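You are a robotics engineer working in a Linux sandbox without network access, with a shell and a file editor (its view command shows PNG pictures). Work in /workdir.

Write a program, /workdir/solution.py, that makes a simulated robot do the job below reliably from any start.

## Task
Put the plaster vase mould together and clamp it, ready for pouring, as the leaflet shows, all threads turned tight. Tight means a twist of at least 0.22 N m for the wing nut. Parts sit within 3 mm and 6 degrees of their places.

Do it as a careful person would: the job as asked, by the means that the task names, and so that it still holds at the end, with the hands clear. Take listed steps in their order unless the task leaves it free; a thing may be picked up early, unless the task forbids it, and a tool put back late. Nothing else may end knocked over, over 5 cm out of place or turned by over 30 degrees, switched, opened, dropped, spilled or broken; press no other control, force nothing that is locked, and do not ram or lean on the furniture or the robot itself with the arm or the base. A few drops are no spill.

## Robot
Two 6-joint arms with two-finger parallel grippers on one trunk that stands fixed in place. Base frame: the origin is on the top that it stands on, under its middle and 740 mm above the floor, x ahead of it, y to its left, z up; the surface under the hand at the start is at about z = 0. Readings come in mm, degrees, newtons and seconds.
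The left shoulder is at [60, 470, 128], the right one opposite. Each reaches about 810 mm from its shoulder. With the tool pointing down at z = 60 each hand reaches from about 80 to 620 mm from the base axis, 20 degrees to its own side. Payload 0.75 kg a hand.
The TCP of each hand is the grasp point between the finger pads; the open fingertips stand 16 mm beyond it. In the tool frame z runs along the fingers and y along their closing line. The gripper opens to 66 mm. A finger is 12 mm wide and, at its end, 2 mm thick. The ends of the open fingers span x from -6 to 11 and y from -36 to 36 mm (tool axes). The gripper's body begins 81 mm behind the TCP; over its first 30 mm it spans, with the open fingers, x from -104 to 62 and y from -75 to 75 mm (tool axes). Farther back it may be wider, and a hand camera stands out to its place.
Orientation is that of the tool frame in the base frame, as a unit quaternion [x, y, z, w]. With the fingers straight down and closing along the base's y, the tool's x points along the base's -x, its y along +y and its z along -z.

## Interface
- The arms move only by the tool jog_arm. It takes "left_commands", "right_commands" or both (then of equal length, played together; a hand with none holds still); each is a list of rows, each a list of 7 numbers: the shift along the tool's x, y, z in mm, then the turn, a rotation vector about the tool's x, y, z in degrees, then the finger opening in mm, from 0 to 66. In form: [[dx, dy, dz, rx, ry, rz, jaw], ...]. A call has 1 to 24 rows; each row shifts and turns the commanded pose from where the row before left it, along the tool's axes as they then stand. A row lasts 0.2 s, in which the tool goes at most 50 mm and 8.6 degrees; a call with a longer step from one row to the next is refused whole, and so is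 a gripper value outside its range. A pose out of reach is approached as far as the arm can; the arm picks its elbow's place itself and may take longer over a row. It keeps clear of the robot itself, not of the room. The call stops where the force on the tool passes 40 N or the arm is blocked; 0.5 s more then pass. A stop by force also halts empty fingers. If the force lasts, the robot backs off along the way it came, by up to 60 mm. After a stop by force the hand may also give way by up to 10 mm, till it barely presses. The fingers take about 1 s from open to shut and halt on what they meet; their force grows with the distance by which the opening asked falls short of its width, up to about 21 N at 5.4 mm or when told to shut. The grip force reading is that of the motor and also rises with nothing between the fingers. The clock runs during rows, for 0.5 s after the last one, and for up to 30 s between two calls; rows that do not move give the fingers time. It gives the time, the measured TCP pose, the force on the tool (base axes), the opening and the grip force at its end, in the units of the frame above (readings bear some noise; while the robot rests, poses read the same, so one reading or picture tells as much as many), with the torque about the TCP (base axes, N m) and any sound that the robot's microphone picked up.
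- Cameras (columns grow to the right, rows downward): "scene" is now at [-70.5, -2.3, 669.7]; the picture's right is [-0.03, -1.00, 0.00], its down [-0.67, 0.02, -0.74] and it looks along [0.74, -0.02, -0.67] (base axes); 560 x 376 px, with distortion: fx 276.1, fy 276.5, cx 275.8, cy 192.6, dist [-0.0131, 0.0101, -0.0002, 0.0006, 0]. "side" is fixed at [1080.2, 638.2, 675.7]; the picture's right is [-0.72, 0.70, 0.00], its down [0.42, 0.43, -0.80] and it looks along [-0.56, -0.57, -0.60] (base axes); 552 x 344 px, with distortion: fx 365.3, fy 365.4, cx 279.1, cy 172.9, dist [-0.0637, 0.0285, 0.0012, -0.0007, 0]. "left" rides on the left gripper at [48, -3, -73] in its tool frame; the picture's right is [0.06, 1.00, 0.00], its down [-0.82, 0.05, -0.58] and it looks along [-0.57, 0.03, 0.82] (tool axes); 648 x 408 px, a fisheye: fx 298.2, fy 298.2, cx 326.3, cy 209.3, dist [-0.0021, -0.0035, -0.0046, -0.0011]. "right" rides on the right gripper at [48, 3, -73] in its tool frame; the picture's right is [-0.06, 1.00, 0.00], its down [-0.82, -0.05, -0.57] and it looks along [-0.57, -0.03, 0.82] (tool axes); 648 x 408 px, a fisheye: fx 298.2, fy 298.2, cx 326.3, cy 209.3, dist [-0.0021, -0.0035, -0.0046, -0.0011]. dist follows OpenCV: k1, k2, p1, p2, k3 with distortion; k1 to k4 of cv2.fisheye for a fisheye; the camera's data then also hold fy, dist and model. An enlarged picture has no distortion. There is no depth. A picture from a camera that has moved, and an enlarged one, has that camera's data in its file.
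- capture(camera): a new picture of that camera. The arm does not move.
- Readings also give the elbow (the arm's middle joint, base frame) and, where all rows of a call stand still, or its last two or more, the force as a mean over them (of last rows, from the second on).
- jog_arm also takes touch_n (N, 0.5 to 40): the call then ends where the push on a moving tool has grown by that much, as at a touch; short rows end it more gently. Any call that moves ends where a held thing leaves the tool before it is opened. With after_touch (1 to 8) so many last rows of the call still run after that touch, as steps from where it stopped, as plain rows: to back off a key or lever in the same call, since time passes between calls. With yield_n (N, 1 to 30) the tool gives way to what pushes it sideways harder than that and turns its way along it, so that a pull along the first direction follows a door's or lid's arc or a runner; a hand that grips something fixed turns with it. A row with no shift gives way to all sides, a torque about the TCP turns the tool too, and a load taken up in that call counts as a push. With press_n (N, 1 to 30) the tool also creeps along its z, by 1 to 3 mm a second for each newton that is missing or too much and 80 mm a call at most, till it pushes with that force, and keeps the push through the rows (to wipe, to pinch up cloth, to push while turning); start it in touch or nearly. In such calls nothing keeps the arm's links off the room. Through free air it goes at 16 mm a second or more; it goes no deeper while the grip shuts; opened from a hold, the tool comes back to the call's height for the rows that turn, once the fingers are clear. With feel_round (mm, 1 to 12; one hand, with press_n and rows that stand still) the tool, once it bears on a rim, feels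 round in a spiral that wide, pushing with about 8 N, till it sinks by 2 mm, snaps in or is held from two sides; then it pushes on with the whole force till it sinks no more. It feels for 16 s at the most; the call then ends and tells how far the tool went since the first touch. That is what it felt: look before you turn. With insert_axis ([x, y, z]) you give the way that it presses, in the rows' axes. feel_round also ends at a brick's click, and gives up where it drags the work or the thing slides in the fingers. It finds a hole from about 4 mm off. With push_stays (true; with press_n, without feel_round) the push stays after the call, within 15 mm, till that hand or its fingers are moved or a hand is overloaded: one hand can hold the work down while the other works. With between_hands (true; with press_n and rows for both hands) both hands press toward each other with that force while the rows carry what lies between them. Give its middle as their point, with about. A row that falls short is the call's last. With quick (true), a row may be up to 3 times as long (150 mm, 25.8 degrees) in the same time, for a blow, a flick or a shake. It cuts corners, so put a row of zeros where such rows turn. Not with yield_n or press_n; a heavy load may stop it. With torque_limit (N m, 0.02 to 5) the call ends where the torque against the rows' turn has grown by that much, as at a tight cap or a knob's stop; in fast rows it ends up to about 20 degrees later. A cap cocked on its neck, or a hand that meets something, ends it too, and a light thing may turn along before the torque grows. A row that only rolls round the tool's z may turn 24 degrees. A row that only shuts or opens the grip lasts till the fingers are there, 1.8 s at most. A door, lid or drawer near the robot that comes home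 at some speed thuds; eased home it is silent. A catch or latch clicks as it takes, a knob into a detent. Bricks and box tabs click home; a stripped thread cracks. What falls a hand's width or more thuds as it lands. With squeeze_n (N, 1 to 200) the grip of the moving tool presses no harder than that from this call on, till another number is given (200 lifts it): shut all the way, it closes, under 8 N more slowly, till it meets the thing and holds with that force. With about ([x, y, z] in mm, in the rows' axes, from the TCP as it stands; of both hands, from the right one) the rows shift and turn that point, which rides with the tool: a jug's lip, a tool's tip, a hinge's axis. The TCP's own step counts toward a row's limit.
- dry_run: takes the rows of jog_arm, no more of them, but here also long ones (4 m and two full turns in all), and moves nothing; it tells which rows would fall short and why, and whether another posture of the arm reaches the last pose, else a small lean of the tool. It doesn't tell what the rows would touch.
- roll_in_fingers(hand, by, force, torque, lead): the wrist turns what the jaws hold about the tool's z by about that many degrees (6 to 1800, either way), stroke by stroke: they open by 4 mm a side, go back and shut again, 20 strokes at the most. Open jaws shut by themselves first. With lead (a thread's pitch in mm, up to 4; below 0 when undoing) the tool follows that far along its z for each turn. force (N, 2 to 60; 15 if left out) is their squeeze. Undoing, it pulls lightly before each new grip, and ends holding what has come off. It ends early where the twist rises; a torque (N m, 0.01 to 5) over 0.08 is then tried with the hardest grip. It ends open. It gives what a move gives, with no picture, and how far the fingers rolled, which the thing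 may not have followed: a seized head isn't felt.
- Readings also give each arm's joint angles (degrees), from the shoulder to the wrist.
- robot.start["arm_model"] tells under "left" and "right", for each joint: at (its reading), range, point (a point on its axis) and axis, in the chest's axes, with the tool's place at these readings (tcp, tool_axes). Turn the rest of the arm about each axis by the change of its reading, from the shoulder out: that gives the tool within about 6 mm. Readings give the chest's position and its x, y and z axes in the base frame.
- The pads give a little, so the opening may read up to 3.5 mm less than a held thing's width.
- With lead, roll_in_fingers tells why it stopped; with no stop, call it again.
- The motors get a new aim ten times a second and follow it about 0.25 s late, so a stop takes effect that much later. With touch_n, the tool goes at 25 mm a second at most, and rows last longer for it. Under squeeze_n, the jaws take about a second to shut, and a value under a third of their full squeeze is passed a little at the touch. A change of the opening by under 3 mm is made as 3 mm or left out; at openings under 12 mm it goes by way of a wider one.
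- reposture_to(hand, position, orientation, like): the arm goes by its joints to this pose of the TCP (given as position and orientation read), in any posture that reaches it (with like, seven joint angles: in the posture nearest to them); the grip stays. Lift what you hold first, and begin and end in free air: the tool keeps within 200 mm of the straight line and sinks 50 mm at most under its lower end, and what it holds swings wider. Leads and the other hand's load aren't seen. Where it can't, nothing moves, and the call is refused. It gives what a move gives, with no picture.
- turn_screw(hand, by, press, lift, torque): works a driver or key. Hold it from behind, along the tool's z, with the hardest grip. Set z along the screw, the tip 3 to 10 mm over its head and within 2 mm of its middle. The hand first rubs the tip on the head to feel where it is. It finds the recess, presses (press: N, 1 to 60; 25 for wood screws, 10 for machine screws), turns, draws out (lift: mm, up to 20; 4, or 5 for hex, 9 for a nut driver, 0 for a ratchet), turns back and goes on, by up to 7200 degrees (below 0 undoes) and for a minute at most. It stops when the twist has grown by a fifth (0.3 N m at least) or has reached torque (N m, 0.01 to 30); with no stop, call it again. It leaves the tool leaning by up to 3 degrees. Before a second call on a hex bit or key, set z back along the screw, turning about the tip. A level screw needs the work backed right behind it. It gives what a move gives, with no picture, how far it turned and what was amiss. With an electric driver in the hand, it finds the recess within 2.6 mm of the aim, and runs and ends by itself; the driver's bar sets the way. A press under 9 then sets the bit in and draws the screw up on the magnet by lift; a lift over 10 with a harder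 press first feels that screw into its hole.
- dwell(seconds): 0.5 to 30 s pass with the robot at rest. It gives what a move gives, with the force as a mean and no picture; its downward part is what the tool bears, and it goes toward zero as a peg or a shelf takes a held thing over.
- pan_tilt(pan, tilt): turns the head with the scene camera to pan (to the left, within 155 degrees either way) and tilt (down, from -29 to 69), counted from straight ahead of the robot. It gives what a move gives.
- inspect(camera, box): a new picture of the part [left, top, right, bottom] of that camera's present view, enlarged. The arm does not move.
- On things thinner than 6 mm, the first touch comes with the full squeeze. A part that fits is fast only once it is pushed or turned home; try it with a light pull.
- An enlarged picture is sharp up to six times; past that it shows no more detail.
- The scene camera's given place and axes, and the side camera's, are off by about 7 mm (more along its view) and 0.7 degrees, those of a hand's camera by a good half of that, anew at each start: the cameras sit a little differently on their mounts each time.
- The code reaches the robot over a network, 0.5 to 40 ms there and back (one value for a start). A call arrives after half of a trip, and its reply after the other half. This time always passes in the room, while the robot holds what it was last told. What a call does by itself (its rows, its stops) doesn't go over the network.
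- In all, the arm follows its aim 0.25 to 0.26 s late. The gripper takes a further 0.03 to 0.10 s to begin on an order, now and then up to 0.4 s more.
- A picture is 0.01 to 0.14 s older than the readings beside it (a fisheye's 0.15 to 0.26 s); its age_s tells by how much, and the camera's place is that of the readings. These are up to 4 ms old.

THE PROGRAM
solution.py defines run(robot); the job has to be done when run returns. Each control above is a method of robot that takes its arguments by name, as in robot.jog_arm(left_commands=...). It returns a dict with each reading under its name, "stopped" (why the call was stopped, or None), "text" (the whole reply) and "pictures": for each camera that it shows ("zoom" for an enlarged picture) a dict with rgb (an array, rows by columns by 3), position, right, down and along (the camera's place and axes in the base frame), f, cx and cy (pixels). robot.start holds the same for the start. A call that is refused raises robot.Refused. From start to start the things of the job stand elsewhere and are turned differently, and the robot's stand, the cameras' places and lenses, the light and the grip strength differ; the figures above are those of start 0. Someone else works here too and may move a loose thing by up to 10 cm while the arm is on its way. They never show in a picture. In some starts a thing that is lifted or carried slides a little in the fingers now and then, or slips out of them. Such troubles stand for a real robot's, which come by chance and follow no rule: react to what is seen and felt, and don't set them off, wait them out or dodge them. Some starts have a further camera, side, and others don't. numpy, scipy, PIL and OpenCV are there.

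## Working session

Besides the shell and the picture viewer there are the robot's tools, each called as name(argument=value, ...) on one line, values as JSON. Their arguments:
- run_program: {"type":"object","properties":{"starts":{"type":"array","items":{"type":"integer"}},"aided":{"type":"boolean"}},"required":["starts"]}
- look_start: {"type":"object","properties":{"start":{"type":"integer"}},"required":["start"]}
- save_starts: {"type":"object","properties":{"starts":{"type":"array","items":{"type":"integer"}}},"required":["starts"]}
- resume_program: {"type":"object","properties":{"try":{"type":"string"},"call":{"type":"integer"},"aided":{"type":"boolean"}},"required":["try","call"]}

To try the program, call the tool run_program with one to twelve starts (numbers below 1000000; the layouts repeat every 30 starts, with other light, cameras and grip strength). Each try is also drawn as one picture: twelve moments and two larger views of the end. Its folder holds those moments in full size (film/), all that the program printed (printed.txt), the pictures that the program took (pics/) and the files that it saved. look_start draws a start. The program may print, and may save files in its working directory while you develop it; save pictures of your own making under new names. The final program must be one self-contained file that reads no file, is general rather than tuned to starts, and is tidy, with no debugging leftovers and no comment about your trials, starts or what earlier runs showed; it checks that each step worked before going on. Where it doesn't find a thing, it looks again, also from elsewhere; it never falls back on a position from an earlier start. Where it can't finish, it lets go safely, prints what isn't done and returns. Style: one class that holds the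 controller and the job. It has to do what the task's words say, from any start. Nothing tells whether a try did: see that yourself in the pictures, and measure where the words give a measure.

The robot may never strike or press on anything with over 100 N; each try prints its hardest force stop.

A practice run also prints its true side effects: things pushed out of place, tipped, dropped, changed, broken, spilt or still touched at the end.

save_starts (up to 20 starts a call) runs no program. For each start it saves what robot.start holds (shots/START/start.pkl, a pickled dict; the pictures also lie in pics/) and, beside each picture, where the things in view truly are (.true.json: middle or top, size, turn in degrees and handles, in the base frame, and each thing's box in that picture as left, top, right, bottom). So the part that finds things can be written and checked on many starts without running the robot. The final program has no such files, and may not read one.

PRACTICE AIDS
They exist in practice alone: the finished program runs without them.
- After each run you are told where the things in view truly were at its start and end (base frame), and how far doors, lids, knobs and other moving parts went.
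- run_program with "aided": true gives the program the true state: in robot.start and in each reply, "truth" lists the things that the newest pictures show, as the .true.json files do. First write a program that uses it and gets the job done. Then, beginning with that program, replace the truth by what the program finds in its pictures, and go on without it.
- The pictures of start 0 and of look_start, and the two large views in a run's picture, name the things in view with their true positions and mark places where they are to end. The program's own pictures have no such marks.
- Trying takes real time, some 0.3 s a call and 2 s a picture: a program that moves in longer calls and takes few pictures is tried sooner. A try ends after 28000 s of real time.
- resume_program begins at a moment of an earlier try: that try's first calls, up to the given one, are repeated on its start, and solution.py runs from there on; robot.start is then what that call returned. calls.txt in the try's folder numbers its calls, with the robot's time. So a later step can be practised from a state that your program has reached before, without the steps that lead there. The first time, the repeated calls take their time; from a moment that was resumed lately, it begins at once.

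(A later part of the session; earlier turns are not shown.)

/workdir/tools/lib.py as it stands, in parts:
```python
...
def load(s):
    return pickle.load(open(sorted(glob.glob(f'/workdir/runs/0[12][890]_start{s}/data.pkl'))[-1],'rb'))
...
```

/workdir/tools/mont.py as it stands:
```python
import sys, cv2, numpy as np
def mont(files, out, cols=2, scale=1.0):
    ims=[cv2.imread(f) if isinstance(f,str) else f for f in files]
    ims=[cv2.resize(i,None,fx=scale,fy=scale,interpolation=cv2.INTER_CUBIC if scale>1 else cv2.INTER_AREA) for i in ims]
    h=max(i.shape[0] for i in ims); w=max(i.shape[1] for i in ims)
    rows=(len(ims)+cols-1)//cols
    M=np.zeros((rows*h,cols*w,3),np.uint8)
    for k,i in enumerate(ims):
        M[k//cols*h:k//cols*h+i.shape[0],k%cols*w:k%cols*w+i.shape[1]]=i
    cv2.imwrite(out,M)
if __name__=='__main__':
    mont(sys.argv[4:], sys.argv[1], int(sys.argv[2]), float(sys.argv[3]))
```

```bash
cd /workdir && cat src/40_vision.py src/45_find.py
```

```text
# ---------------------------------------------------------------- pictures

def view_of(picture):
    """An enlarged picture with its camera, whose pose takes camera axes to the base frame."""
    u, _, v = np.linalg.svd(np.c_[picture["right"], picture["down"], picture["along"]])
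    rgb = cv2.GaussianBlur(np.asarray(picture["rgb"], np.float32), (0, 0), 0.8)
    size = np.array(rgb.shape[1::-1])
    return Record(pose=pose(u @ v, picture["position"]), rgb=rgb, size=size, frame=np.array([(0, 0), size - 1]),
                  f=np.array([picture["f"], picture.get("fy", picture["f"])]), centre=np.array([picture["cx"], picture["cy"]]),
                  blockers=[], edges={})


def stitched(tiles):
    """One picture from enlarged pictures that were taken from the same place."""
    f = tiles[0]["f"]
    corners = np.array([(np.array([[0, 0], tile["rgb"].shape[1::-1]]) - 0.5 - (tile["cx"], tile["cy"])) * f / tile["f"]
                        for tile in tiles])
    centre = -0.5 - corners[:, 0].min(0)
    size = tuple((corners[:, 1].max(0) + centre).astype(int).tolist())
    total, weight = 0, 1e-6
    for tile in tiles:
        k = f / tile["f"]
        warp = np.array([[k, 0, centre[0] - k * tile["cx"]], [0, k, centre[1] - k * tile["cy"]]])
        ramp = np.minimum.outer(*[np.minimum(np.arange(n) + 0.1, np.arange(n)[::-1] + 0.1) for n in tile["rgb"].shape[:2]])
        ramp = cv2.warpAffine(ramp.astype(np.float32), warp, size)[..., None]
        total = total + ramp * cv2.warpAffine(tile["rgb"], warp, size, flags=cv2.INTER_CUBIC, borderMode=cv2.BORDER_REPLICATE)
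        weight = weight + ramp
    return {**tiles[0], "rgb": total / weight, "cx": centre[0], "cy": centre[1]}


def project(view, points):
    """Pixels of points in the base frame."""
    p = (points - view.pose[:3, 3]) @ view.pose[:3, :3]
    return p[..., :2] / np.maximum(p[..., 2:], 1.0) * view.f + view.centre


def on_plane(view, pixels, z):
    """Where the rays through pixels meet the height z."""
    flat = (np.asarray(pixels, float) - view.centre) / view.f
    rays = np.concatenate([flat, np.ones_like(flat[..., :1])], axis=-1) @ view.pose[:3, :3].T
    return view.pose[:3, 3] + rays * (z - view.pose[2, 3]) / np.minimum(rays[..., 2:], -1e-3)


def in_view(view, pixels, margin=2):
    low, high = np.maximum(view.frame[0], 0), np.minimum(view.frame[1], view.size - 1)
    return np.all((pixels >= low + margin) & (pixels <= high - margin), axis=-1)


def sample(image, pixels):
    """Bilinear values of an image at a two-dimensional array of pixels."""
    return cv2.remap(image, pixels.astype(np.float32), None, cv2.INTER_LINEAR, borderMode=cv2.BORDER_REPLICATE)


def hidden(eye, points, bodies, slack=1.0):
    """Which points are hidden from the eye by bodies, a list of (mesh, pose)."""
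    rays = points - eye
    reach = norm(rays, axis=1)
    rays = (rays / reach[:, None]).astype(np.float32)
    result = np.zeros(len(points), bool)
    for body, T in bodies:
        middle = apply(T, body.middle) - eye
        near = np.flatnonzero(~result & (norm(np.cross(rays, middle), axis=1) < body.radius))
        if not len(near):
            continue
        corners = (apply(T, body.points) - eye)[body.faces]
        normals = body.normals @ T[:3, :3].T
        height = np.sum(normals * corners[:, 0], axis=1)
        front = height < 0
        corners, normals, height = corners[front], normals[front], height[front]
        inside = np.ones((len(near), len(corners)), bool)
        for i in range(3):
            inside &= rays[near] @ np.cross(corners[:, i], corners[:, i - 2]).T.astype(np.float32) <= 0
        ray, face = np.nonzero(inside)
        depth = height[face] / np.minimum(np.sum(rays[near[ray]] * normals[face], axis=1), -1e-9)
        result[near[ray[depth < reach[near[ray]] - slack]]] = True
    return result


def edge_points(view, body, T, others=(), count=260):
    """Evenly spread points on the edges that show: (points, their edges' directions, whether on the outline)."""
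    eye = view.pose[:3, 3]
    facing = np.sum(body.normals * (apply(inv(T), eye) - body.points[body.faces[:, 0]]), axis=1) > 0
    a, b = facing[body.pairs].T
    chosen = np.flatnonzero((a != b) | (body.sharp & a))
    ends = body.points[body.edges[chosen]]
    pixels = np.clip(project(view, apply(T, ends)), -0.3 * view.size, 1.3 * view.size)
    run = np.r_[0, np.cumsum(norm(pixels[:, 1] - pixels[:, 0], axis=1) + 1e-6)]
    spots = np.arange(0.5, count) * run[-1] / count
    k = np.searchsorted(run, spots) - 1
    part = ((spots - run[k]) / (run[k + 1] - run[k]))[:, None]
    points = ends[k, 0] * (1 - part) + ends[k, 1] * part
    along = unit(ends[k, 1] - ends[k, 0])
    world = apply(T, points)
    keep = in_view(view, project(view, world), 4) & (apply(inv(view.pose), world)[:, 2] > 10)
    keep[keep] = ~hidden(eye, world[keep], [(body, T), *others, *view.blockers], 2.5)
    return Record(points=points[keep], along=along[keep], outline=(a != b)[chosen][k][keep],
                  edge=chosen[k][keep], part=part[keep], share=keep.mean())


def edge_frames(view, T, found):
    """Pixels of edge points and the unit normals of their edges in the picture."""
    pixels = project(view, apply(T, found.points))
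    tangents = unit(project(view, apply(T, found.points + 0.2 * found.along)) - pixels)
    return pixels, np.c_[-tangents[:, 1], tangents[:, 0]]


def nearest_steps(view, pixels, normals, span):
    """For each pixel: the distance along its normal to the likeliest step in colour, and a weight for it."""
    steps = np.arange(-span - 2, span + 3)
    line = pixels[:, None] + steps[None, :, None] * normals[:, None]
    side = np.c_[normals[:, 1], -normals[:, 0]][:, None]
    profile = sum(sample(view.rgb, line + k * side) for k in (-2, -1, 0, 1, 2)) / 5
    slope = norm(profile[:, 2:] - profile[:, :-2], axis=2)
    left, mid, right = slope[:, :-2], slope[:, 1:-1], slope[:, 2:]
    strength = np.where((mid >= left) & (mid > right), mid / (profile[:, 2:-2].mean(2) + 20), 0)
    merit = strength / (strength + 0.15) * np.exp(-(steps[2:-2] / span) ** 2)
    best = (np.arange(len(pixels)), merit.argmax(1))
    fine = 0.5 * (left - right)[best] / np.minimum((left - 2 * mid + right)[best], -1e-6)
    return steps[2:-2][best[1]] + np.clip(fine, -0.5, 0.5), np.clip((strength[best] - 0.02) / 0.1, 0, 1)


def pixel_motion(view, T, points, normals):
    """How far each edge point moves along its normal for each component of a nudge of T."""
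    world = apply(T, points)
    here = project(view, world)
    pull = np.stack([np.sum((project(view, world + 0.1 * e) - here) * normals, axis=1) / 0.1 for e in np.eye(3)], 1)
    return np.c_[pull, np.cross(world - T[:3, 3], pull)]


def fit(views, body, T, spread, others=(), spans=(12, 8, 5, 3, 2), prior=None, count=260):
    """Moves the pose T until the body's edges lie on those in the views.

    spread is how far (mm, radians) the six parts of a nudge may be expected to take the pose from prior.
    Gives the pose, the share of visible edge that was matched, and the share of edge that is visible.
    """
    prior = T if prior is None else prior
    stiffness = np.diag(1 / np.asarray(spread, float) ** 2)
    result = Record(pose=T, score=0.0, share=0.0, certainty=stiffness)
    for span in spans:
        rows, gaps, weights, shares = [], [], [], []
        for view in views:
            found = edge_points(view, body, T, others, count)
            if len(found.points) > 8:
                pixels, normals = edge_frames(view, T, found)
                gap, weight = nearest_steps(view, pixels, normals, span)
                rows.append(pixel_motion(view, T, found.points, normals))
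                gaps.append(gap)
                weights.append(weight)
                shares.append(found.share)
        if not rows:
            return Record(pose=T, score=0.0, share=0.0, certainty=stiffness)
        J, gap, weight = np.vstack(rows), np.concatenate(gaps), np.concatenate(weights)
        step, away = np.zeros(6), offset(T, prior)
        for scale in np.geomspace(span, max(span / 4, 0.7), 6):
            w = weight / (1 + ((gap - J @ step) / scale) ** 2) ** 2 / (3 * max(scale, 1.0) ** 2) * 260 / count
            certainty = J.T @ (J * w[:, None]) + stiffness
            step = np.linalg.solve(certainty, J.T @ (w * gap) - stiffness @ away)
        T = nudged(T, step)
        score = np.mean(np.sqrt(weight) * np.exp(-((gap - J @ step) / 1.5) ** 2))
        result = Record(pose=T, score=score, share=max(shares), certainty=certainty)
    return result


def edge_maps(view, blur):
    """For eight directions of the normal: how near each pixel lies to an edge that runs that way."""
    if blur not in view.edges:
        gx, gy = (cv2.Sobel(np.log(np.maximum(view.rgb, 0) + 20), cv2.CV_32F, *d, scale=0.25) for d in ((1, 0), (0, 1)))
        xx, yy, xy = (gx * gx).sum(2), (gy * gy).sum(2), (gx * gy).sum(2)
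        strength = np.clip((np.sqrt(xx + yy) - 0.04) / 0.15, 0, 1)
        angle = 0.5 * np.arctan2(2 * xy, xx - yy)
        disc = cv2.getStructuringElement(cv2.MORPH_ELLIPSE, (blur | 1, blur | 1))
        maps = []
        for k in range(8):
            spread = cv2.GaussianBlur(cv2.dilate(strength * np.cos(angle - k * np.pi / 8) ** 8, disc), (0, 0), blur / 2)
            maps.append(spread - 0.6 * cv2.blur(spread, (8 * blur, 8 * blur)))
        view.edges[blur] = np.array(maps)
    return view.edges[blur]


def slide(view, body, guesses, reach, others=(), keep=4, blur=5):
    """Slides each guessed pose level over the view by up to reach (mm); the best placings, best first."""
    maps, results = edge_maps(view, blur), []
    for T in guesses:
        found = edge_points(view, body, T, others, 140)
        if len(found.points) < 20:
            continue
        pixels, normals = edge_frames(view, T, found)
        bins = np.round(np.arctan2(normals[:, 1], normals[:, 0]) * 8 / np.pi).astype(int) % 8
        world = apply(T, found.points)
        motion = np.stack([project(view, world + e) - pixels for e in np.eye(3)[:2]], 1)
        pitch = max(0.7 * blur / norm(motion, axis=2).mean(), reach / 22)
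        grid = np.mgrid[-reach:reach + 1e-3:pitch, -reach:reach + 1e-3:pitch].reshape(2, -1).T
        grid = grid[norm(grid, axis=1) <= reach * 1.05]
        spots = np.clip(pixels[:, None] + grid @ motion, 0, view.size - 1).round().astype(int)
        score = maps[bins[:, None], spots[..., 1], spots[..., 0]].mean(0)
        results.append((score.max(), shifted(T, [*grid[score.argmax()], 0])))
    results.sort(key=lambda r: -r[0])
    return [T for _, T in results[:keep]]



def silhouette(view, body, T):
    """Mask of the pixels that a body covers."""
    mask = np.zeros(view.rgb.shape[:2], np.uint8)
    points = apply(T, body.points)
    ahead = (apply(inv(view.pose), points)[:, 2] > 5)[body.faces].all(1)
    for corners in (np.clip(project(view, points), -2e4, 2e4) * 8).astype(np.int32)[body.faces[ahead]]:
        cv2.fillConvexPoly(mask, corners, 1, shift=3)
    return mask


# ---------------------------------------------------------------- finding things

TABLE = np.array([[120.0, -580.0], [650.0, 580.0]])
SEEN, NEAR_SEEN = 0.55, 0.4


def scale_at(view, point):
    """Pixels to the millimetre at a point."""
    return view.f[0] / max(apply(inv(view.pose), point)[2], 10)


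def around(view, point, radius, scale):
    """The part of a view that lies round a point, resampled to a scale."""
    k = min(scale / scale_at(view, point), 2.0)
    half = int(1.25 * radius * scale_at(view, point) * k) + 12
    shift = half - project(view, point) * k
    rgb = cv2.GaussianBlur(view.rgb, (0, 0), 0.5 / k) if k < 0.7 else view.rgb
    rgb = cv2.warpAffine(rgb, np.c_[np.eye(2) * k, shift], (2 * half, 2 * half), borderMode=cv2.BORDER_REPLICATE)
    return Record(pose=view.pose, rgb=rgb, size=np.array([2 * half] * 2), f=view.f * k, centre=view.centre * k + shift,
                  frame=view.frame * k + shift, blockers=view.blockers, edges={})


def locate(view, kind, guesses, reach, others=(), tilt=0.1, keep=4):
    """The best fit of a thing within reach (mm) of one of the guessed poses."""
    body = MESH[kind]
    middles = np.array([apply(T, body.middle) for T in guesses])
    small = around(view, middles.mean(0), body.radius + reach + np.ptp(middles, axis=0).max() / 2, 2 / (body.radius / 25) ** 0.5)
    spread = (8, 8, 5, tilt, tilt, 0.2)
    fits = [fit([small], body, T, spread, others, (9, 6, 4, 3), count=160) for T in slide(small, body, guesses, reach, others, keep)]
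    if not fits:
        return Record(pose=guesses[0], score=0.0, share=0.0)
    best = max(fits, key=lambda found: found.score)
    first = int(np.clip(3 * view.f[0] / small.f[0], 3, 12))
    return fit([view], body, best.pose, spread, others, (first, (first + 3) // 2, 3))


def tinted(view, kind):
    """Mask of the pixels that have a kind's colour."""
    r, g, b = np.moveaxis(np.log((view.rgb + 3) / (view.grey + 3)), 2, 0)
    return np.all([(low < v) & (v < high) for v, (low, high) in zip((r - g, g - b, g), TINT[kind])], axis=0).astype(np.uint8)


def patch(view, low, high):
    """Mask of a box on the table."""
    return silhouette(view, mesh(block(low, high)), np.eye(4))


def floor_under(board, point):
    return BOARD_TOP if np.all(np.abs(apply(inv(board), point)[:2]) < BOARD_HALF) else 0.0


def resting(kind, R, point, floor):
    """The pose of a thing that is turned by R, has its middle over a point and lies on a floor."""
    T = pose(R, point - R @ MESH[kind].middle)
    return raised(T, floor - apply(T, MESH[kind].points)[:, 2].min())


def ways_to_lie(view, kind, pixel, board):
    """Poses in which a thing would show its colour at a pixel: a list for each way that it can lie."""
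    ways = []
    for k, R in enumerate(RESTS[kind]):
        height = np.ptp(MESH[kind].points @ R[2]) * {"base": 0.05, "side": 0.8}.get(kind, 0.5)
        floor = floor_under(board, on_plane(view, pixel, BOARD_TOP + height)) + (12 if kind == "yoke" and not k else 0)
        point = on_plane(view, pixel, floor + height)
        period = PERIOD[kind] if abs(R[2, 2]) > 0.9 else 360
        step = {"base": 8, "yoke": 8, "hoop": 12, "collar": 90}.get(kind, 20)
        ways.append([resting(kind, rot("z", rad(a)) @ R, point, floor) for a in range(0, max(period, 1), step)])
    return ways


def search(view, kind, count, board, others):
    """Up to count things of a kind that the view shows besides the other bodies."""
    body, found = MESH[kind], []
    colour = tinted(view, kind)
    left = cv2.morphologyEx(colour, cv2.MORPH_OPEN, np.ones((3, 3))) & patch(view, (*TABLE[0], 0), (*TABLE[1], 90 if kind == "side" else 30))
    for other in [*others, *view.blockers]:
        left &= 1 - cv2.dilate(silhouette(view, *other), np.ones((5, 5)))
    for _ in range(count + 5):
        gap = int(body.radius * 0.2 * scale_at(view, on_plane(view, view.size / 2, 0))) | 1
        _, labels = cv2.connectedComponents(cv2.dilate(left, np.ones((gap, gap))))
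        labels *= left
        if len(found) == count or not labels.any():
            break
        blob = (labels == np.bincount(labels.ravel())[1:].argmax() + 1).astype(np.uint8)
        pixels = np.argwhere(blob)[:, ::-1]
        scale = scale_at(view, on_plane(view, pixels.mean(0), 30))
        if len(pixels) < 0.06 * (body.radius * scale) ** 2:
            break
        middle = pixels.mean(0)
        if kind == "side":
            middle = np.argwhere((depth := cv2.blur(blob.astype(np.float32), (int(30 * scale),) * 2)) == depth.max())[0, ::-1]
        bodies = [*others, *[(body, T) for T in found]]
        best = Record(score=0.0)
        for guesses in ways_to_lie(view, kind, middle, board):
            tried = locate(view, kind, guesses, min(0.8 * body.radius, 45), bodies, 0.25 if kind == "nut" else 0.05)
            mask = silhouette(view, body, tried.pose)
            near = np.sum(blob & mask) / min(len(pixels), 0.25 * mask.sum() + 1)
            tried.score *= min(1.0, near + 0.3) * min(1.0, tried.share / 0.3)
            if tried.score > best.score:
                best = tried
            if best.score > 0.78:
                break
        if best.score > SEEN:
            found.append(best.pose)
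            left &= 1 - cv2.dilate(silhouette(view, body, best.pose), np.ones((7, 7)))
        else:
            left &= 1 - blob
    return found


def wide_fit(view, kind, guesses, spread):
    """Fits a big, flat thing: first so that it covers most of its colour, then to that colour's outline."""
    body = MESH[kind]
    mask = cv2.morphologyEx(tinted(view, kind), cv2.MORPH_CLOSE, np.ones((7, 7))).astype(np.float32)
    plain = Record(**{**vars(view), "rgb": cv2.GaussianBlur(np.dstack([60 + 120 * mask] * 3), (0, 0), 1.5)})
    worth = lambda T: np.sum(mask[::2, ::2][silhouette(view, body, T)[::2, ::2] > 0] - 0.5)
    T = max(guesses, key=worth)
    for size in np.repeat([2, 1, 0.4], 4):
        T = max([T] + [nudged(T, sign * size * step) for step in np.diag(spread)[[0, 1, 5]] for sign in (1, -1)], key=worth)
    best = fit([plain], body, T, spread, spans=(20, 12, 8, 5), count=500)
    back = unit(T[:3, 3] - view.pose[:3, 3]) * spread[2]
    for _ in range(2):
        starts = [shifted(best.pose, k * back + (0, y, 0)) for k in (-1, 0, 1) for y in (-30, -15, -6, 0, 6, 15, 30)]
        best = max((fit([view], body, start, spread, spans=(6, 4, 3), count=400) for start in starts), key=lambda found: found.score)
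    return best


def grounded(eye, kind, T, board):
    """A pose moved along the line of sight till the thing lies on its floor, and levelled if it nearly stands."""
    middle = apply(T, MESH[kind].middle)
    if lean_of(T) < rad(1.2 if kind == "base" else 7) and kind != "funnel":
        T = shifted(yawed(yaw_of(T)), middle - rot("z", yaw_of(T)) @ MESH[kind].middle)
    sight = unit(middle - eye)
    points = apply(T, MESH[kind].points)
    under = np.array([floor_under(board, point) for point in points])
    gap = min((np.min(points[:, 2] - under) - rest for rest in {"yoke": (0, 12), "base": (2.9,)}.get(kind, (0,))), key=abs)
    return shifted(T, -sight * gap / sight[2]) if abs(gap) < (6 if kind in ("nut", "funnel") else 10) else T


def track(view, body, T, spread, others, count=300):
    """Fits a body that lies within a few millimetres of a pose."""
    scale = scale_at(view, apply(T, body.middle))
    spans = [max(int(reach * scale), 3) for reach in (5, 3.5, 2.5, 1.5, 1, 0.6)]
    return fit([view], body, T, spread, others, spans, count=count)


def misfit(kind, T, seat):
    """How far a part is from its seat; under 1 it sits."""
    middle = MESH[kind].middle
    shift, turn = apply(T, middle) - apply(seat, middle), rotvec(T[:3, :3] @ seat[:3, :3].T)
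    return max(norm(shift[:2]) / 2.5, abs(shift[2]) / 2, norm(turn[:2]) / rad(3.5), abs(turn[2]) / rad(4.5) * (PERIOD[kind] > 0))
```

```bash
cd /workdir && cat src/50_room.py src/52_grips.py src/55_plan.py src/57_calibration.py
```

```text
# ---------------------------------------------------------------- room to move

CELL, MAP_CORNER, MAP_SIZE = 2.0, np.array([0.0, -800.0]), np.array([420, 800])
# A finger's sections: z, its range in x, and its inner and outer face from the half opening.
FINGER = np.array([(-78, -24, 24, 3, 23), (-48, -28, 28, 3, 22), (-30, -18, 18, 3, 22.5), (16, -2, 9.5, 0, 2.2)])
HAND_BLOCKS = [block((-24, -78, -104), (24, 78, -77)), block((20, -14, -97), (62, 14, -72)),
               block((-122, -32, -150), (-40, 32, -95)), block((-50, -32, -230), (45, 32, -104))]


def cloud(body, pitch):
    """Points all over a body's faces."""
    parts = []
    for corners in body.points[body.faces]:
        lengths = norm(corners - corners[[1, 2, 0]], axis=1)
        a, b, tip = np.roll(corners, -lengths.argmin(), axis=0)
        across, along = (np.linspace(0, 1, int(length / pitch) + 2)[:, None] for length in (lengths.min(), lengths.max()))
        parts.append((tip + along[:, None] * (a + across * (b - a) - tip)).reshape(-1, 3))
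    points = np.vstack(parts)
    return points[np.unique(np.round(points / pitch) @ (1e8, 1e4, 1), return_index=True)[1]]


def finger_section(z):
    return [np.interp(z, FINGER[:, 0], column) for column in FINGER.T[1:]]


def finger_points(depths):
    """Points round both shut fingers, and the way in which each moves as they open."""
    points = np.array([(x, s * y, z, 0, s / 2, 0) for z in depths for low, high, inner, outer in [finger_section(z)]
                       for x in np.linspace(low, high, 4) for y in (inner, outer) for s in (1, -1)])
    return points[:, :3], points[:, 3:]


CLOUD = {kind: cloud(body, 1.3) for kind, body in MESH.items()}
SPARSE = {kind: cloud(body, 8) for kind, body in MESH.items()}
TIPS, KNUCKLES = finger_points(np.arange(16, -30, -4)), finger_points(range(-32, -79, -11))
PALM = cloud(mesh(*HAND_BLOCKS), 14)


def cells(points):
    return tuple(np.moveaxis(np.clip((points[..., :2] - MAP_CORNER) / CELL, 0, MAP_SIZE - 1).astype(int), -1, 0))


def terrain(things):
    """Height maps of the table with things on it; each is widened by the margin (mm) that is its key."""
    heights = np.zeros(MAP_SIZE, np.float32)
    for thing in things:
        points = apply(thing.pose, CLOUD[thing.kind])
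        np.maximum.at(heights, cells(points), points[:, 2].astype(np.float32))
    ground = {0: heights}
    for k in range(1, 19):
        heights = cv2.dilate(heights, cv2.getStructuringElement(cv2.MORPH_RECT if k % 3 == 2 else cv2.MORPH_CROSS, (3, 3)))
        if k in (1, 2, 4, 8, 18):
            ground[2 * k] = heights
    return ground


def spread_over(poses, points):
    """Points (one set, or a set for each pose) as each of the poses places them."""
    return points @ np.swapaxes(poses[..., :3, :3], -1, -2) + poses[..., None, :3, 3]


def crowding(ground, points, *levels):
    """The cost of each set of points: that of the dearest level (margin, headroom, cost) which it breaks."""
    where = cells(points)
    return np.max([np.where((points[..., 2] < ground[margin][where] + headroom).any(-1), cost, 0)
                   for margin, headroom, cost in levels], axis=0)


def arm_crowding(arm, q, opening, ground):
    """The cost of coming close to things, for an array of postures; infinite where the arm would touch."""
    elbow, wrist, tool = true_links(arm, q)
    shoulder, part = apply(arm.stand, SHOULDER[arm.hand]), np.linspace(0.2, 1, 9)[:, None]
    elbow, wrist = elbow[:, None, :3, 3], wrist[:, None, :3, 3]
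    limbs = np.concatenate([shoulder + part * (elbow - shoulder), elbow + part * (wrist - elbow)], axis=1)
    opening = np.reshape(opening, (-1, 1, 1))
    tips, knuckles = (spread_over(tool, points + opening * ways) for points, ways in (TIPS, KNUCKLES))
    body = np.concatenate([knuckles, spread_over(tool, PALM)], axis=1)
    return (crowding(ground, tips, (0, -2, np.inf), (0, 0.5, 4.0), (2, 0.5, 2.0), (4, 0.5, 0.8), (8, 0, 0.3))
            + crowding(ground, body, (2, 1, np.inf), (4, 4, 4.0), (8, 7, 1.5), (16, 12, 0.5))
            + crowding(ground, limbs, (36, 30, np.inf), (36, 60, 1.0)))


def strain(arm, tools):
    """How awkward an array of tool poses is for an arm; infinite where it can't take them."""
    span, lean = span_of(arm, tools), np.arccos(np.clip(-tools[..., 2, 2], -1, 1))
    cost = np.full(span.shape, np.inf)
    near = (span < FULL_SPAN) & (span > 190) & (lean < rad(75))
    q = true_joints(arm, tools[near])
    slack = np.minimum(q - JOINT_LOW, JOINT_HIGH - q).min(-1)
    cost[near] = (np.where(slack < 0, np.inf, np.clip(1 - slack / 0.15, 0, 1)) + (lean[near] / rad(40)) ** 2
                  + np.maximum(span[near] - 565, 0) ** 2 / 900)
    return cost


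def hand_mesh(opening):
    """The fingers, as they hide things from the hand's camera."""
    return mesh(plain=[loft([[(x, s * (opening / 2 + y), z) for x, y in ((low, inner), (high, inner), (high, outer), (low, outer))[::s]]
                             for z, low, high, inner, outer in FINGER[1:]]) for s in (1, -1)])


def line(arm, first, last, near, stride, turn=5):
    """Postures that take the tool along a straight line, starting out from the posture near."""
    count = steps_between(first, last, stride, turn)
    poses = np.array([between(first, last, k / count) for k in range(1, count + 1)])
    return np.unwrap(np.vstack([near, true_joints(arm, within_reach(arm, poses))]), axis=0)[1:]


def route(arm, goal, ground, headroom):
    """Postures that take the tool up as far as need be, across and down to a goal."""
    here, end = true_links(arm, arm.q)[2], true_joints(arm, goal)
    load = np.zeros((0, 3)) if arm.load is None else apply(inv(arm.grip.tool), SPARSE[arm.load.kind])
    points = np.vstack([*[at + arm.opening * ways for at, ways in (TIPS, KNUCKLES)], PALM, load])
    options = []
    for height in np.arange(min(here[2, 3], goal[2, 3]), 360, 15):
        up, down = (line(arm, T, raised(T, max(height - T[2, 3], 0)), q, 22) for T, q in ((here, arm.q), (goal, end)))
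        up, down = (np.clip(leg, JOINT_LOW - 0.03, JOINT_HIGH + 0.03) for leg in (up, down))
        tools = true_links(arm, np.linspace(up[-1], down[-1], 21))[2]
        count = int(np.ceil(max(norm(np.diff(tools[:, :3, 3], axis=0), axis=1).max() * 20 / 32,
                                np.abs(up[-1] - down[-1]).sum() / rad(11), 1)))
        fine = np.linspace(up[-1], down[-1], 3 * count + 1)
        cost = (crowding(ground, spread_over(true_links(arm, fine)[2], points),
                         (2, headroom + 2, 100), (8, headroom + 8, 10), (16, headroom + 15, 1)).max()
                + min(arm_crowding(arm, fine, arm.opening, ground).max(), 200) + height / 200)
        options.append((cost, [*up, up[-1], *fine[3::3], *down[::-1], end]))
    return min(options, key=lambda option: option[0])[1]


# ---------------------------------------------------------------- grips

def pinch(point, axis, reach, cost, depth=6.0, gap=8.0, seats=True):
    """A place to take a thing: across what lies within reach of a point along an axis, so deep behind the fingertips."""
    return Record(point=np.array(point, float), axis=np.array(axis, float), reach=reach, cost=cost, depth=depth, gap=gap, seats=seats)


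def radial(degrees, radius=1.0, z=0.0):
    return arc(radius, z, rad([degrees]))[0]


def in_wing(degrees):
    return radial(degrees)[[0, 2, 1]]


PINCHES = {
    "base": [pinch((x, 0, 96), radial(a), 9, 0) for x in (-ROD_X, ROD_X) for a in range(0, 180, 15)],
    "side": [pinch(radial(a, 35, 62), radial(a), 16, (a / 30) ** 2, 7, 6) for a in (-30, -15, 0, 15, 30)]
    + [pinch((35, 0, 73.5), radial(a), 7, 8, 2.5, seats=False) for a in range(0, 180, 30)],
    "hoop": [pinch((0, y, 9), (1, 0, 0), 8, 0) for y in (-62, 62)]
    + [pinch(radial(a, 50.4, 9), radial(a), 4, 1, seats=False) for a in range(0, 360, 15) if abs(a % 180 - 90) > 20],
    "collar": [pinch(radial(a, 34, 11), radial(a), 15, 0, 7, 6) for a in range(0, 360, 15)],
    "yoke": [pinch((x, 0, 7), (0, 1, 0), 25, abs(x) / 20, 4) for x in (-35, 0, 35)],
    "funnel": [pinch((0, 0, 47), radial(a), 30, 0.5, 5) for a in range(0, 180, 15)]
    + [pinch(radial(a, 25.5, 48), radial(a), 4, 1) for a in range(0, 360, 20)],
    "nut": [pinch((0, 0, 17), in_wing(0), 25, 0, 4.5, 7), pinch((0, 0, 5.5), in_wing(90), 7, 1.5, 4, seats=False),
            pinch((0, 0, 6), (0, 1, 0), 10, 1, 3, seats=False)]
    + [pinch((s * x, 0, z), in_wing(-s * a), reach, 2, 4, 6, seats=False)
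       for s in (1, -1) for x, z, a, reach in ((0, 14.3, 18, 25), (14.5, 13, 49, 9), (15.8, 14.8, 67, 9))],
}


def grips_of(kind):
    """All ways to take a thing: the tool's poses in its frame, with widths, openings and costs."""
    found = []
    for place in PINCHES[kind]:
        away = CLOUD[kind] - place.point
        along = away @ place.axis
        ends = along[(norm(np.cross(away, place.axis), axis=1) < 0.6 * place.depth) & (np.abs(along) < place.reach)]
        middle, width = place.point + place.axis * (ends.max() + ends.min()) / 2, np.ptp(ends)
        opening = min(width + 2 * place.gap, 66)
        first = unit(np.cross(place.axis, (0, 1, 0) if abs(place.axis[2]) > 1e-3 else UP))
        for angle in np.arange(0, 360, 7.5 if kind in ("nut", "side") else 15):
            ahead = rot(place.axis, rad(angle)) @ first
            for closing in (place.axis, -place.axis):
                tool = pose(np.c_[np.cross(closing, ahead), closing, ahead], middle) @ pose(None, (-3, 0, place.depth - 16))
                x, y, z = apply(inv(tool), CLOUD[kind]).T
                low, high, inner, outer = finger_section(z)
                swept = (z < 16.5) & (x > low) & (x < high) & (np.abs(y) < opening / 2 + outer + 2)
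                early = np.max(np.abs(y[swept]) - inner[swept], initial=0) - width / 2
                if early < 3.5 and not np.any((z < -66) & (np.abs(x) < 65)):
                    seats = place.seats and (kind != "nut" or ahead[2] < -0.999)
                    found.append((tool, width, opening, place.cost + max(early, 0) ** 2 / 8, seats))
    return Record(**dict(zip(("tool", "width", "opening", "cost", "seats"), map(np.array, zip(*found)))))


GRIPS = {kind: grips_of(kind) for kind in PINCHES}


# ---------------------------------------------------------------- planning

MOVE_COST, STAND_OFF = 5.0, 55.0
SET_DOWN = {"side": [UPRIGHT], "nut": [UPRIGHT, rot("x", np.pi / 2)]}
HAND_OUTLINE = (lambda points: points[ConvexHull(points).vertices])(np.vstack([TIPS[0], KNUCKLES[0], PALM]))


def free_places(kind, board, ground):
    """Poses in which a thing can be set down on the board, clear of everything else."""
    grid = apply(board, [(x, y, 0) for x in range(-135, 136, 45) for y in range(-360, 361, 45)])
    turned = [resting(kind, rot("z", rad(a)) @ R, np.zeros(3), BOARD_TOP) for R in SET_DOWN.get(kind, [UPRIGHT])
              for a in range(0, max(PERIOD[kind], 1) if R is UPRIGHT else 360, 20)]
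    poses = np.array([shifted(T, spot * (1, 1, 0)) for T in turned for spot in grid])
    points = spread_over(poses, SPARSE[kind])
    on_board = np.all(np.abs(apply(inv(board), points)[..., :2]) < BOARD_HALF - 12, axis=(1, 2))
    return poses[on_board & (ground[16][cells(points)].max(1) < BOARD_TOP + 1)]


def reach_costs(arm, tools, floors, lifts):
    """The cost of going to each tool pose and away from it, if nothing but the floor were in the way."""
    cost = strain(arm, tools)
    able = np.isfinite(cost)
    if not able.any():
        return cost
    tools, floors, lifts = tools[able], *(np.broadcast_to(v[:, None], able.shape)[able] for v in (floors, lifts))
    lowest = (tools[:, 2, :3] @ HAND_OUTLINE.T).min(1) + tools[:, 2, 3]
    high = tools.copy()
    high[:, 2, 3] += lifts
    back = backed(tools, STAND_OFF)
    cost[able] += (np.where(lowest < floors - 2, np.inf, 0) + 0.5 * strain(arm, within_reach(arm, back))
                   + np.maximum(span_of(arm, high) - FULL_SPAN, 0) ** 2 / 40 + np.maximum(span_of(arm, back) - FULL_SPAN, 0) / 10)
    return cost


def room_costs(arm, tools, openings, ground):
    """The cost of coming close to things at each tool pose and on the way there."""
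    return np.max([arm_crowding(arm, true_joints(arm, within_reach(arm, backed(tools, back))), openings, ground)
                   for back in (0, 20, STAND_OFF)], axis=0)


def cheapest_moves(arms, kind, start, goals, stops, ground, board, held=None):
    """The first of the cheapest series of moves that takes a thing from its start to a goal, by way of some stops.

    goals holds poses, their costs, the lift that is needed over them and whether they are seats in the mould.
    held is the arm that has the thing already.
    """
    grips = GRIPS[kind]
    if held:
        grips = Record(**{name: np.array([*values, getattr(held.grip, name)]) for name, values in vars(grips).items()})
    poses = np.array([start, *goals.poses, *stops])
    tools, ends = poses[:, None] @ grips.tool, slice(1, len(goals.poses) + 1)
    floors, lifts = np.full(len(poses), BOARD_TOP), np.full(len(poses), 30.0)
    floors[0], lifts[ends] = 0, goals.lift
    cost = np.stack([reach_costs(arm, tools, floors, lifts) for arm in arms], axis=1) + grips.cost / 2
    checked = np.zeros(len(poses), bool)
    if goals.seats:
        cost[ends, :, ~grips.seats] = np.inf
    if held:
        cost[0], checked[0] = np.inf, True
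        cost[0, [arm is held for arm in arms].index(True), -1] = 0
    cost = cost.reshape(len(poses), -1)
    for _ in range(300):
        rest = np.full(len(poses), np.inf)
        rest[ends] = goals.costs
        for _ in range(4):
            onward = (cost + rest[:, None]).min(0)
            rest[ends.stop:] = (cost[ends.stop:] + onward).min(1) + MOVE_COST
        onward, landing = (cost + rest[:, None]).min(0), (cost + rest[:, None]).argmin(0)
        total, route, ways = (cost[0] + onward).min(), [0], []
        if np.isinf(total):
            return None
        while not ways or route[-1] >= ends.stop:
            ways.append((cost[route[-1]] + onward).argmin())
            route.append(landing[ways[-1]])
        if checked[route].all():
            hand, k = divmod(ways[0], len(grips.tool))
            return Record(arm=arms[hand], grip=Record(**{name: values[k] for name, values in vars(grips).items()}),
                          target=poses[route[1]], last=len(ways) == 1, count=len(ways), cost=total)
        for i in [i for i in route if not checked[i]]:
            checked[i] = True
            for arm, row in zip(arms, cost[i].reshape(len(arms), -1)):
                able = np.isfinite(row)
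                row[able] += room_costs(arm, tools[i, able], grips.opening[able], ground) if able.any() else 0
    return None


def next_move(arms, kind, start, goals, ground, board, held=None):
    """The next move of a thing: straight to a goal if that is easy, or else by way of the board."""
    move = cheapest_moves(arms, kind, start, goals, [], ground, board, held)
    if move is None or move.cost > MOVE_COST + 3:
        move = cheapest_moves(arms, kind, start, goals, free_places(kind, board, ground), ground, board, held) or move
    return move


def seats_for(kind, base, seated):
    """The poses in which a part of this kind may go into the mould next."""
    taken = [thing.pose for thing in seated if thing.kind == kind]
    height, angles, lift = SEAT[kind]
    poses = [base @ yawed(rad(a), (x, 0, height)) for a in angles for x in ((-ROD_X, ROD_X) if kind == "nut" else (0,))]
    middle = lambda T: apply(T, MESH[kind].middle)
    gaps = np.array([min([norm(middle(T) - middle(other)) for other in taken], default=45) for T in poses])
    poses = [T for T, gap in zip(poses, gaps) if 20 < gap < (58 if kind == "side" else 200)]
    return Record(poses=poses, costs=np.zeros(len(poses)), lift=lift, seats=True)


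def rod_strain(arms, bases):
    """How far the rods and the middle of bases (an array of x, y, yaw) are from where the hands can work on them."""
    shoulders = np.array([apply(arm.stand, SHOULDER[arm.hand])[:2] for arm in arms])
    way = np.c_[np.cos(bases[:, 2]), np.sin(bases[:, 2])] * ROD_X
    back, middle, front = (norm((bases[:, :2] + k * way)[:, None] - shoulders, axis=2) for k in (-1, 0, 1))
    beyond = np.maximum(np.c_[back.min(1), front.min(1)] - 535, 0).sum(1) + np.maximum(middle.min(1) - 600, 0)
    return beyond, np.maximum(middle - 560, 0).sum(1) / 40


def dragged(bases, rods, ways, length):
    """Where bases get to when one of their rods (1 or -1) is drawn along a way; the plate follows like a trailer."""
    heading = lambda angle: np.c_[np.cos(angle), np.sin(angle)]
    front = bases[:, 2] + np.pi * (rods < 0)
    after = ways + 2 * np.arctan(np.tan(wrapped(front - ways) / 2) * np.exp(-length / TRAIL))
    return np.c_[bases[:, :2] + ROD_X * (heading(front) - heading(after)) + length * heading(ways), after - np.pi * (rods < 0)]


def covered(bases, points, margin):
    """Which of the points each of the bases covers with its plate."""
    away = points[:, :2] - bases[:, None, :2]
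    cos, sin = np.cos(bases[:, 2:]), np.sin(bases[:, 2:])
    return ((np.abs(away[..., 0] * cos + away[..., 1] * sin) < 100 + margin)
            & (np.abs(away[..., 1] * cos - away[..., 0] * sin) < 65 + margin))


def plan_drag(arms, base, board, things):
    """The first pull of the cheapest way to bring the base within reach, the room it needs and what is in that way."""
    outlines = [apply(thing.pose, SPARSE[thing.kind]) for thing in things]
    outlines = [np.unique(np.round(points[points[:, 2] < 60, :2] / 8), axis=0) * 8 for points in outlines]
    prices = np.array([6.0 if thing.kind in COUNT else 100.0 for thing in things])
    corners = np.array([(x, y, 0) for x in (-100, 100) for y in (-65, 65)])
    here = np.array([[*base[:2, 3], yaw_of(base)]])
    margins = [next((m for m in (10, 5, 0) if not covered(here, points, m).any()), -8) for points in outlines]
    beam, best = [Record(at=here[0], cost=0.0, hits=np.zeros(len(things), bool), pulls=[], trail=[])], None
    while beam and len(beam[0].pulls) < 4:
        source, rods, ways = (v.ravel() for v in np.meshgrid(range(len(beam)), (-1, 1), rad(np.arange(0, 360, 15))))
        starts, hits, options = np.array([s.at for s in beam])[source], np.array([s.hits for s in beam])[source], []
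        trail, astray = [], np.zeros(len(source), bool)
        pushing = np.maximum(-rods * np.cos(ways - starts[:, 2]), 0)
        for length in range(20, 161, 20):
            at = dragged(starts, rods, ways, length)
            trail.append(at)
            hits = hits | np.array([covered(at, points, margin).any(1) for points, margin in zip(outlines, margins)]).T
            plate = apply(inv(board), spread_over(turns(2, at[:, 2]), corners) + np.c_[at[:, :2], 0 * ways][:, None])
            astray |= np.any(np.abs(plate[..., :2]) > BOARD_HALF + 25, axis=(1, 2))
            overhang = np.maximum(np.abs(plate[..., :2]) - BOARD_HALF + 5, 0).max((1, 2))
            cost = np.array([s.cost for s in beam])[source] + 3 + length * (0.01 + 0.02 * pushing)
            beyond, awkward = rod_strain(arms, at)
            merit = cost + hits @ prices + 0.15 * (beyond + 8 * (beyond > 0)) + awkward + overhang / 4 + 1e3 * astray
            for k in np.argsort(merit)[:30]:
                before = beam[source[k]]
                options.append(Record(at=at[k], cost=cost[k], hits=hits[k], merit=merit[k], done=rod_strain(arms, at[[k]])[0] == 0,
                                      pulls=[*before.pulls, (rods[k], ways[k], length)], trail=[*before.trail, *[t[k] for t in trail]]))
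        options.sort(key=lambda option: option.merit)
        best = min([option for option in options if option.done][:1] + ([best] if best else []), key=lambda option: option.merit, default=None)
        beam = list({tuple(np.round(o.at / (20, 20, 0.2))): o for o in options[::-1] if not o.done}.values())
        beam = sorted(beam, key=lambda option: option.merit)[:40]
    return best


# ---------------------------------------------------------------- calibration

# How far off these may be: the joints' zeros, the arm's stand, and the turn of the hand's camera about the fingertips.
ERROR_SPREAD = np.r_[rad([2, 2, 2, 2.5, 2.5, 2.5]), 12, 10, 6, rad([0.5, 0.5, 1.5, 0.5, 0.5, 0.5])]
SIGHT_NOISE = np.diag(np.r_[0.8, 0.8, 0.8, rad([0.3, 0.3, 0.2])] ** 2)


def with_errors(arm, errors):
    """The calibration of an arm that has these errors."""
    tips, level = pose(None, (3, 0, 12)), pose(None, SHOULDER[arm.hand])
    return Record(hand=arm.hand, zeros=errors[:6], stand=nudged(level, errors[6:12]) @ inv(level),
                  mount=nudged(tips, np.r_[0, 0, 0, errors[12:]]) @ inv(tips) @ arm.plain_mount)


def camera_at(arm, q):
    return true_links(arm, q)[2] @ arm.mount


def sight_error(arm, errors, q, seen, base):
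    """How far from its place the base appears when the camera sees it so, and how that changes with the errors."""
    miss = lambda e: offset(camera_at(with_errors(arm, e), q) @ seen, base)
    here = miss(errors)
    return here, np.array([(miss(errors + 0.01 * e) - here) * 100 for e in np.diag(ERROR_SPREAD)]).T / ERROR_SPREAD


def solve_errors(arm, sightings, base):
    """The errors that explain the sightings of the base best, and their covariance."""
    errors = np.zeros(len(ERROR_SPREAD))
    for _ in range(4):
        certainty = np.diag(ERROR_SPREAD ** -2)
        pull = certainty @ errors
        for q, seen, noise in sightings:
            miss, J = sight_error(arm, errors, q, seen, base)
            weighted = np.linalg.solve(noise, J).T
            certainty, pull = certainty + weighted @ J, pull + weighted @ miss
        errors = errors - np.linalg.solve(certainty, pull)
    return errors, np.linalg.inv(certainty)


def viewpoints(arm, point, distances, ground, count=40):
    """Easy postures, well above everything, from which the hand's camera looks at a point."""
    random = np.random.default_rng(0)
    rolls, leans = turns(2, random.uniform(-np.pi, np.pi, 3000)), Rotation.from_rotvec(random.normal(0, (0.45, 0.45, 0), (3000, 3)))
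    tools = pose(DOWNWARD) @ rolls
    tools[:, :3, :3] = leans.as_matrix() @ tools[:, :3, :3]
    aims = apply(arm.mount, np.outer(random.uniform(*distances, 3000), (0, -0.15, 1)))
    tools[:, :3, 3] = point - np.einsum("nij,nj->ni", tools[:, :3, :3], aims)
    tools = tools[strain(arm, tools) < 2.5]
    q = true_joints(arm, tools)
    clear = crowding(ground, spread_over(tools, np.vstack([TIPS[0], PALM])), (36, 45, 1)) + arm_crowding(arm, q, 60, ground) == 0
    return q[clear][:count]
```

View /workdir/start0/pics/000_scene.png

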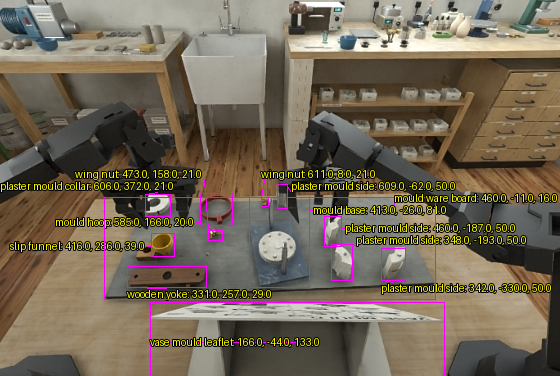

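```bash
cd /workdir && ls dev tools runs && cat dev/t7.py; ls runs/027_start7; cat tools/plot.py
```

```text
dev:
base.py
cal_base.py
cal_base2.py
cal_finger.py
cal_parts.py
ex.py
g.py
kin.py
t1.py
t2.py
t3.py
t4.py
t5.py
t6.py
t7.py
t8.py
test_find.py
test_plan.py

runs:
002_start1
004_start0
005_start0
006_start0
007_start0
008_start0
009_start0
009_start15
009_start3
010_start3
010_start9
011_start3
012_start3
013_start6
014_start0
014_start3
015_start0
015_start3
016_start15
016_start3
017_start0
017_start13
017_start23
017_start6
018_start0
018_start1
018_start10
018_start11
018_start2
018_start3
018_start4
018_start5
018_start6
018_start7
018_start8
018_start9
019_start12
019_start13
019_start14
019_start15
019_start16
019_start17
019_start18
019_start19
019_start20
020_start21
020_start22
020_start23
020_start24
020_start25
020_start26
020_start27
020_start28
020_start29
021_start24
021_start7
022_start7
023_start7
024_start7
025_start7
026_start7
027_start7

tools:
lay.py
lay2.py
lib.py
mk.sh
mkex.sh
mont.py
plot.py
tf.sh
tp.sh
def seat(self,arm,target):
    thing, place = arm.load, inv(self.base.pose) @ target
    hover, entry = (place @ pose(None, shift) for shift in APPROACH[thing.kind])
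    self.travel(arm, self.base.pose @ hover @ arm.grip.tool)
    base = self.check_over_mould(arm)
    self.settle(arm, base @ entry @ arm.grip.tool, 0.8, (3,0,10), 4)
    G=base@place@arm.grip.tool
    for z in (7,5,3,1,-1,-3,-5,-8,-11,-14,-18,-22):
        self.glide(arm, raised(G,z), stride=3, free=False); self.call('dwell',seconds=.5); r=self.reply
        self.call('inspect',camera='right',box=[200,100,450,300])
        print(z,deg(offset(self.tool(arm),G)),'dq',np.degrees(arm.wanted-arm.q)*10,r['right_mean force'],r['right_opening'],true_of(self,'side',G[:3,3]))
    self.check_over_mould(arm)
    self.let_go(arm,arm.grip.opening)
MouldJob.seat=seat
def run(robot):
    job=begin(robot); job.fit_part('side')
calls.txt
film
film.png
log.pkl
printed.txt
solution.py
import cv2, numpy as np
COL=[(200,0,0),(0,0,220),(0,150,0),(0,140,220),(180,0,180),(90,90,90)]
def plot(series,title='',size=(480,320),lim=None):
    im=np.full((size[1],size[0],3),255,np.uint8)
    X=np.concatenate([np.asarray(s[0],float) for s in series]); Y=np.concatenate([np.asarray(s[1],float) for s in series])
    x0,x1,y0,y1=lim or (X.min(),X.max(),Y.min(),Y.max())
    f=lambda x,y:(int(30+(x-x0)/(x1-x0+1e-9)*(size[0]-40)),int(size[1]-20-(y-y0)/(y1-y0+1e-9)*(size[1]-40)))
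    cv2.line(im,f(x0,0),f(x1,0),(200,200,200)); cv2.line(im,f(0,y0),f(0,y1),(200,200,200))
    for k,(x,y) in enumerate(series):
        P=[f(a,b) for a,b in zip(x,y)]
        for a,b in zip(P,P[1:]): cv2.line(im,a,b,COL[k%6],1,cv2.LINE_AA)
        for a in P: cv2.circle(im,a,2,COL[k%6],-1)
    cv2.putText(im,f'{title} x {x0:.2f}..{x1:.2f} y {y0:.2f}..{y1:.2f}',(5,14),0,.45,(0,0,0),1,cv2.LINE_AA)
    return im
```

```bash
cd /workdir && cat dev/t8.py; python3 - <<'E'
import pickle
L=pickle.load(open('runs/027_start7/log.pkl','rb'))
print(type(L),len(L)); print(L[0] if isinstance(L,list) else {k:len(v) for k,v in L.items()})
E
ls -t view | head; cat tools/lib.py
```

```text
def run(robot):
    job=begin(robot); arm=job.arms[1]; arm.jaw=40.
    job.travel(arm,pointing('right',np.array([400,-60,200.]),0.3,rad(15)))
    log=[]; c0=joints_for('right',arm.aim); band=job.DEAD_BAND
    def go(cs,tag):
        rows=[]
        for c in cs:
            aim=tool_at('right',c); d=inv(arm.aim)@aim; arm.aim=aim
            rows.append([*d[:3,3].tolist(),*np.degrees(rotvec(d[:3,:3])).tolist(),40])
        job.jog(arm,rows); r=job.reply; log.append((tag,cs[-1],arm.q.copy(),r['right_position'],r['right_elbow'],r['right_joint angles']))
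    for k in [*np.arange(0,2.4,.1),*np.arange(2.4,-2.4,-.1),*np.arange(-2.4,2.4,.1)]: go([c0+k*band],'ramp')
    rnd=np.random.default_rng(0)
    for n in range(24):
        c=c0+rad(rnd.uniform(-.3,.3,6))
        go([c+s*a*band for a,s in zip(np.linspace(1.6,.3,16),[1,-1]*8)]+[c],'dither1')
    for n in range(24):
        c=c0+rad(rnd.uniform(-.3,.3,6))
        go([c+s*a*band for a,s in zip(np.linspace(1.4,.4,11),[1,-1]*8) for _ in (0,1)]+[c],'dither2')
    for n in range(24):
        c=c0+rad(rnd.uniform(-.3,.3,6))
        go([c-2.5*band]*2+[c-2.5*band+band*k for k in np.linspace(0,3.5,8)]+[c+band],'approach')
    pickle.dump(log,open('log.pkl','wb'))
<class 'list'> 192
('ramp', array([ 0.9083235 ,  0.43380738,  1.04140088, -0.04431348,  1.40463161,
        0.30786248]), array([ 0.91031911,  0.44324635,  1.05431299, -0.04519481,  1.41361459,
        0.30460628]), [390.4, -59.2, 201.2], [172.0, -326.2, 374.0], [52.2, 25.3, 0.0, 60.6, -2.6, 80.9, 17.5])
a.png
b.png
rest.png
nut.png
base.png
side.png
side1.png
side0.png
import glob, pickle, sys, json, os
sys.path.insert(0,'/workdir/tools')
from mont import mont
_src=''.join(open(f).read() for f in sorted(glob.glob('/workdir/src/*.py')))
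open('/tmp/_lib_src.py','w').write(_src)
exec(compile(_src,'/tmp/_lib_src.py','exec'))
np.set_printoptions(precision=2, suppress=True, linewidth=200)
def draw(view, items, img=None, scale=1, others=()):
    im=cv2.resize(np.clip(view.rgb,0,255).astype(np.uint8)[...,::-1].copy(),None,fx=scale,fy=scale,interpolation=cv2.INTER_CUBIC) if img is None else img
    for k,(b,T) in enumerate(items):
        e=edge_points(view,b,T,others,500)
        for p,o in zip(project(view,apply(T,e.points)),e.outline):
            cv2.circle(im,tuple(int(round(((x+.5)*scale-.5)*16)) for x in p),12,(0,255,0) if o else (255,0,255),-1,cv2.LINE_AA,4)
    return im
def calib(make, P, names, obs, iters=8, spread=(30,30,30,.2,.2,.2), span=4, verbose=True):
    "joint fit of shape parameters and a pose per observation; obs: list of [view, T]"
    for it in range(iters):
        m=make(P); dm=[]
        for n in names:
            Q=dict(P); Q[n]+=0.05; dm.append((make(Q).points-m.points)/0.05)
        N=len(names); H=np.zeros((N+6*len(obs),)*2); g=np.zeros(len(H)); sc=[]
        for k,o in enumerate(obs):
            v,T=o[:2]
            e=edge_points(v,m,T,(),900); px,nr=edge_frames(v,T,e); gap,w=nearest_steps(v,px,nr,span)
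            J=pixel_motion(v,T,e.points,nr); ed=m.edges[e.edge]
            S=np.stack([np.sum(((d[ed[:,0]]*(1-e.part)+d[ed[:,1]]*e.part)@T[:3,:3].T)*J[:,:3],1) for d in dm],1)
            sc.append(np.mean(np.sqrt(w)*np.exp(-(gap/1.5)**2)))
            w=w/(1+(gap/(span/2.5))**2)**2
            A=np.c_[S,J]; ix=np.r_[np.arange(N),N+6*k+np.arange(6)]
            H[np.ix_(ix,ix)]+=A.T@(A*w[:,None]); g[ix]+=A.T@(w*gap)
        H+=np.diag(np.r_[np.ones(N)*3,np.tile(1/np.array(spread)**2,len(obs))])
        d=np.linalg.solve(H,g)
        for n,x in zip(names,d): P[n]+=x
        for k,o in enumerate(obs): o[1]=nudged(o[1],d[N+6*k:N+6*k+6])
    if verbose: print({n:round(float(P[n]),2) for n in names}, np.round(sc,2))
    return P
def rectify(view,T,u0,u1,v0,v1,s=6,grid=10):
    "picture of the plane z=0 of frame T"
    u,v=np.meshgrid(np.arange(u0,u1,1/s),np.arange(v1,v0,-1/s))
    im=np.clip(sample(view.rgb,project(view,apply(T,np.dstack([u,v,0*u])))),0,255).astype(np.uint8)[...,::-1].copy()
    for x in np.arange(np.ceil(u0/grid)*grid,u1,grid):
        for y in np.arange(np.ceil(v0/grid)*grid,v1,grid):
            cv2.drawMarker(im,(int((x-u0)*s),int((v1-y)*s)),(0,0,255) if x==0 or y==0 else (255,0,0),0,5,1)
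    return im
def load(s):
    return pickle.load(open(sorted(glob.glob(f'/workdir/runs/0[12][890]_start{s}/data.pkl'))[-1],'rb'))
def bgr(v): return np.clip(v.rgb,0,255).astype(np.uint8)[...,::-1].copy()
def true_things(truth):
    "kind -> list of (centre, yaw, tilt)"
    out={}
    for t in truth: out.setdefault(t['name'].split()[-1],[]).append((np.array(t['centre'],float),rad(t['yaw']),rad(t.get('tilt') or 0)))
    return out
def centred(m,R,c): 
    p=m.points@R.T; return pose(R,np.array(c)-(p.min(0)+p.max(0))/2)
```

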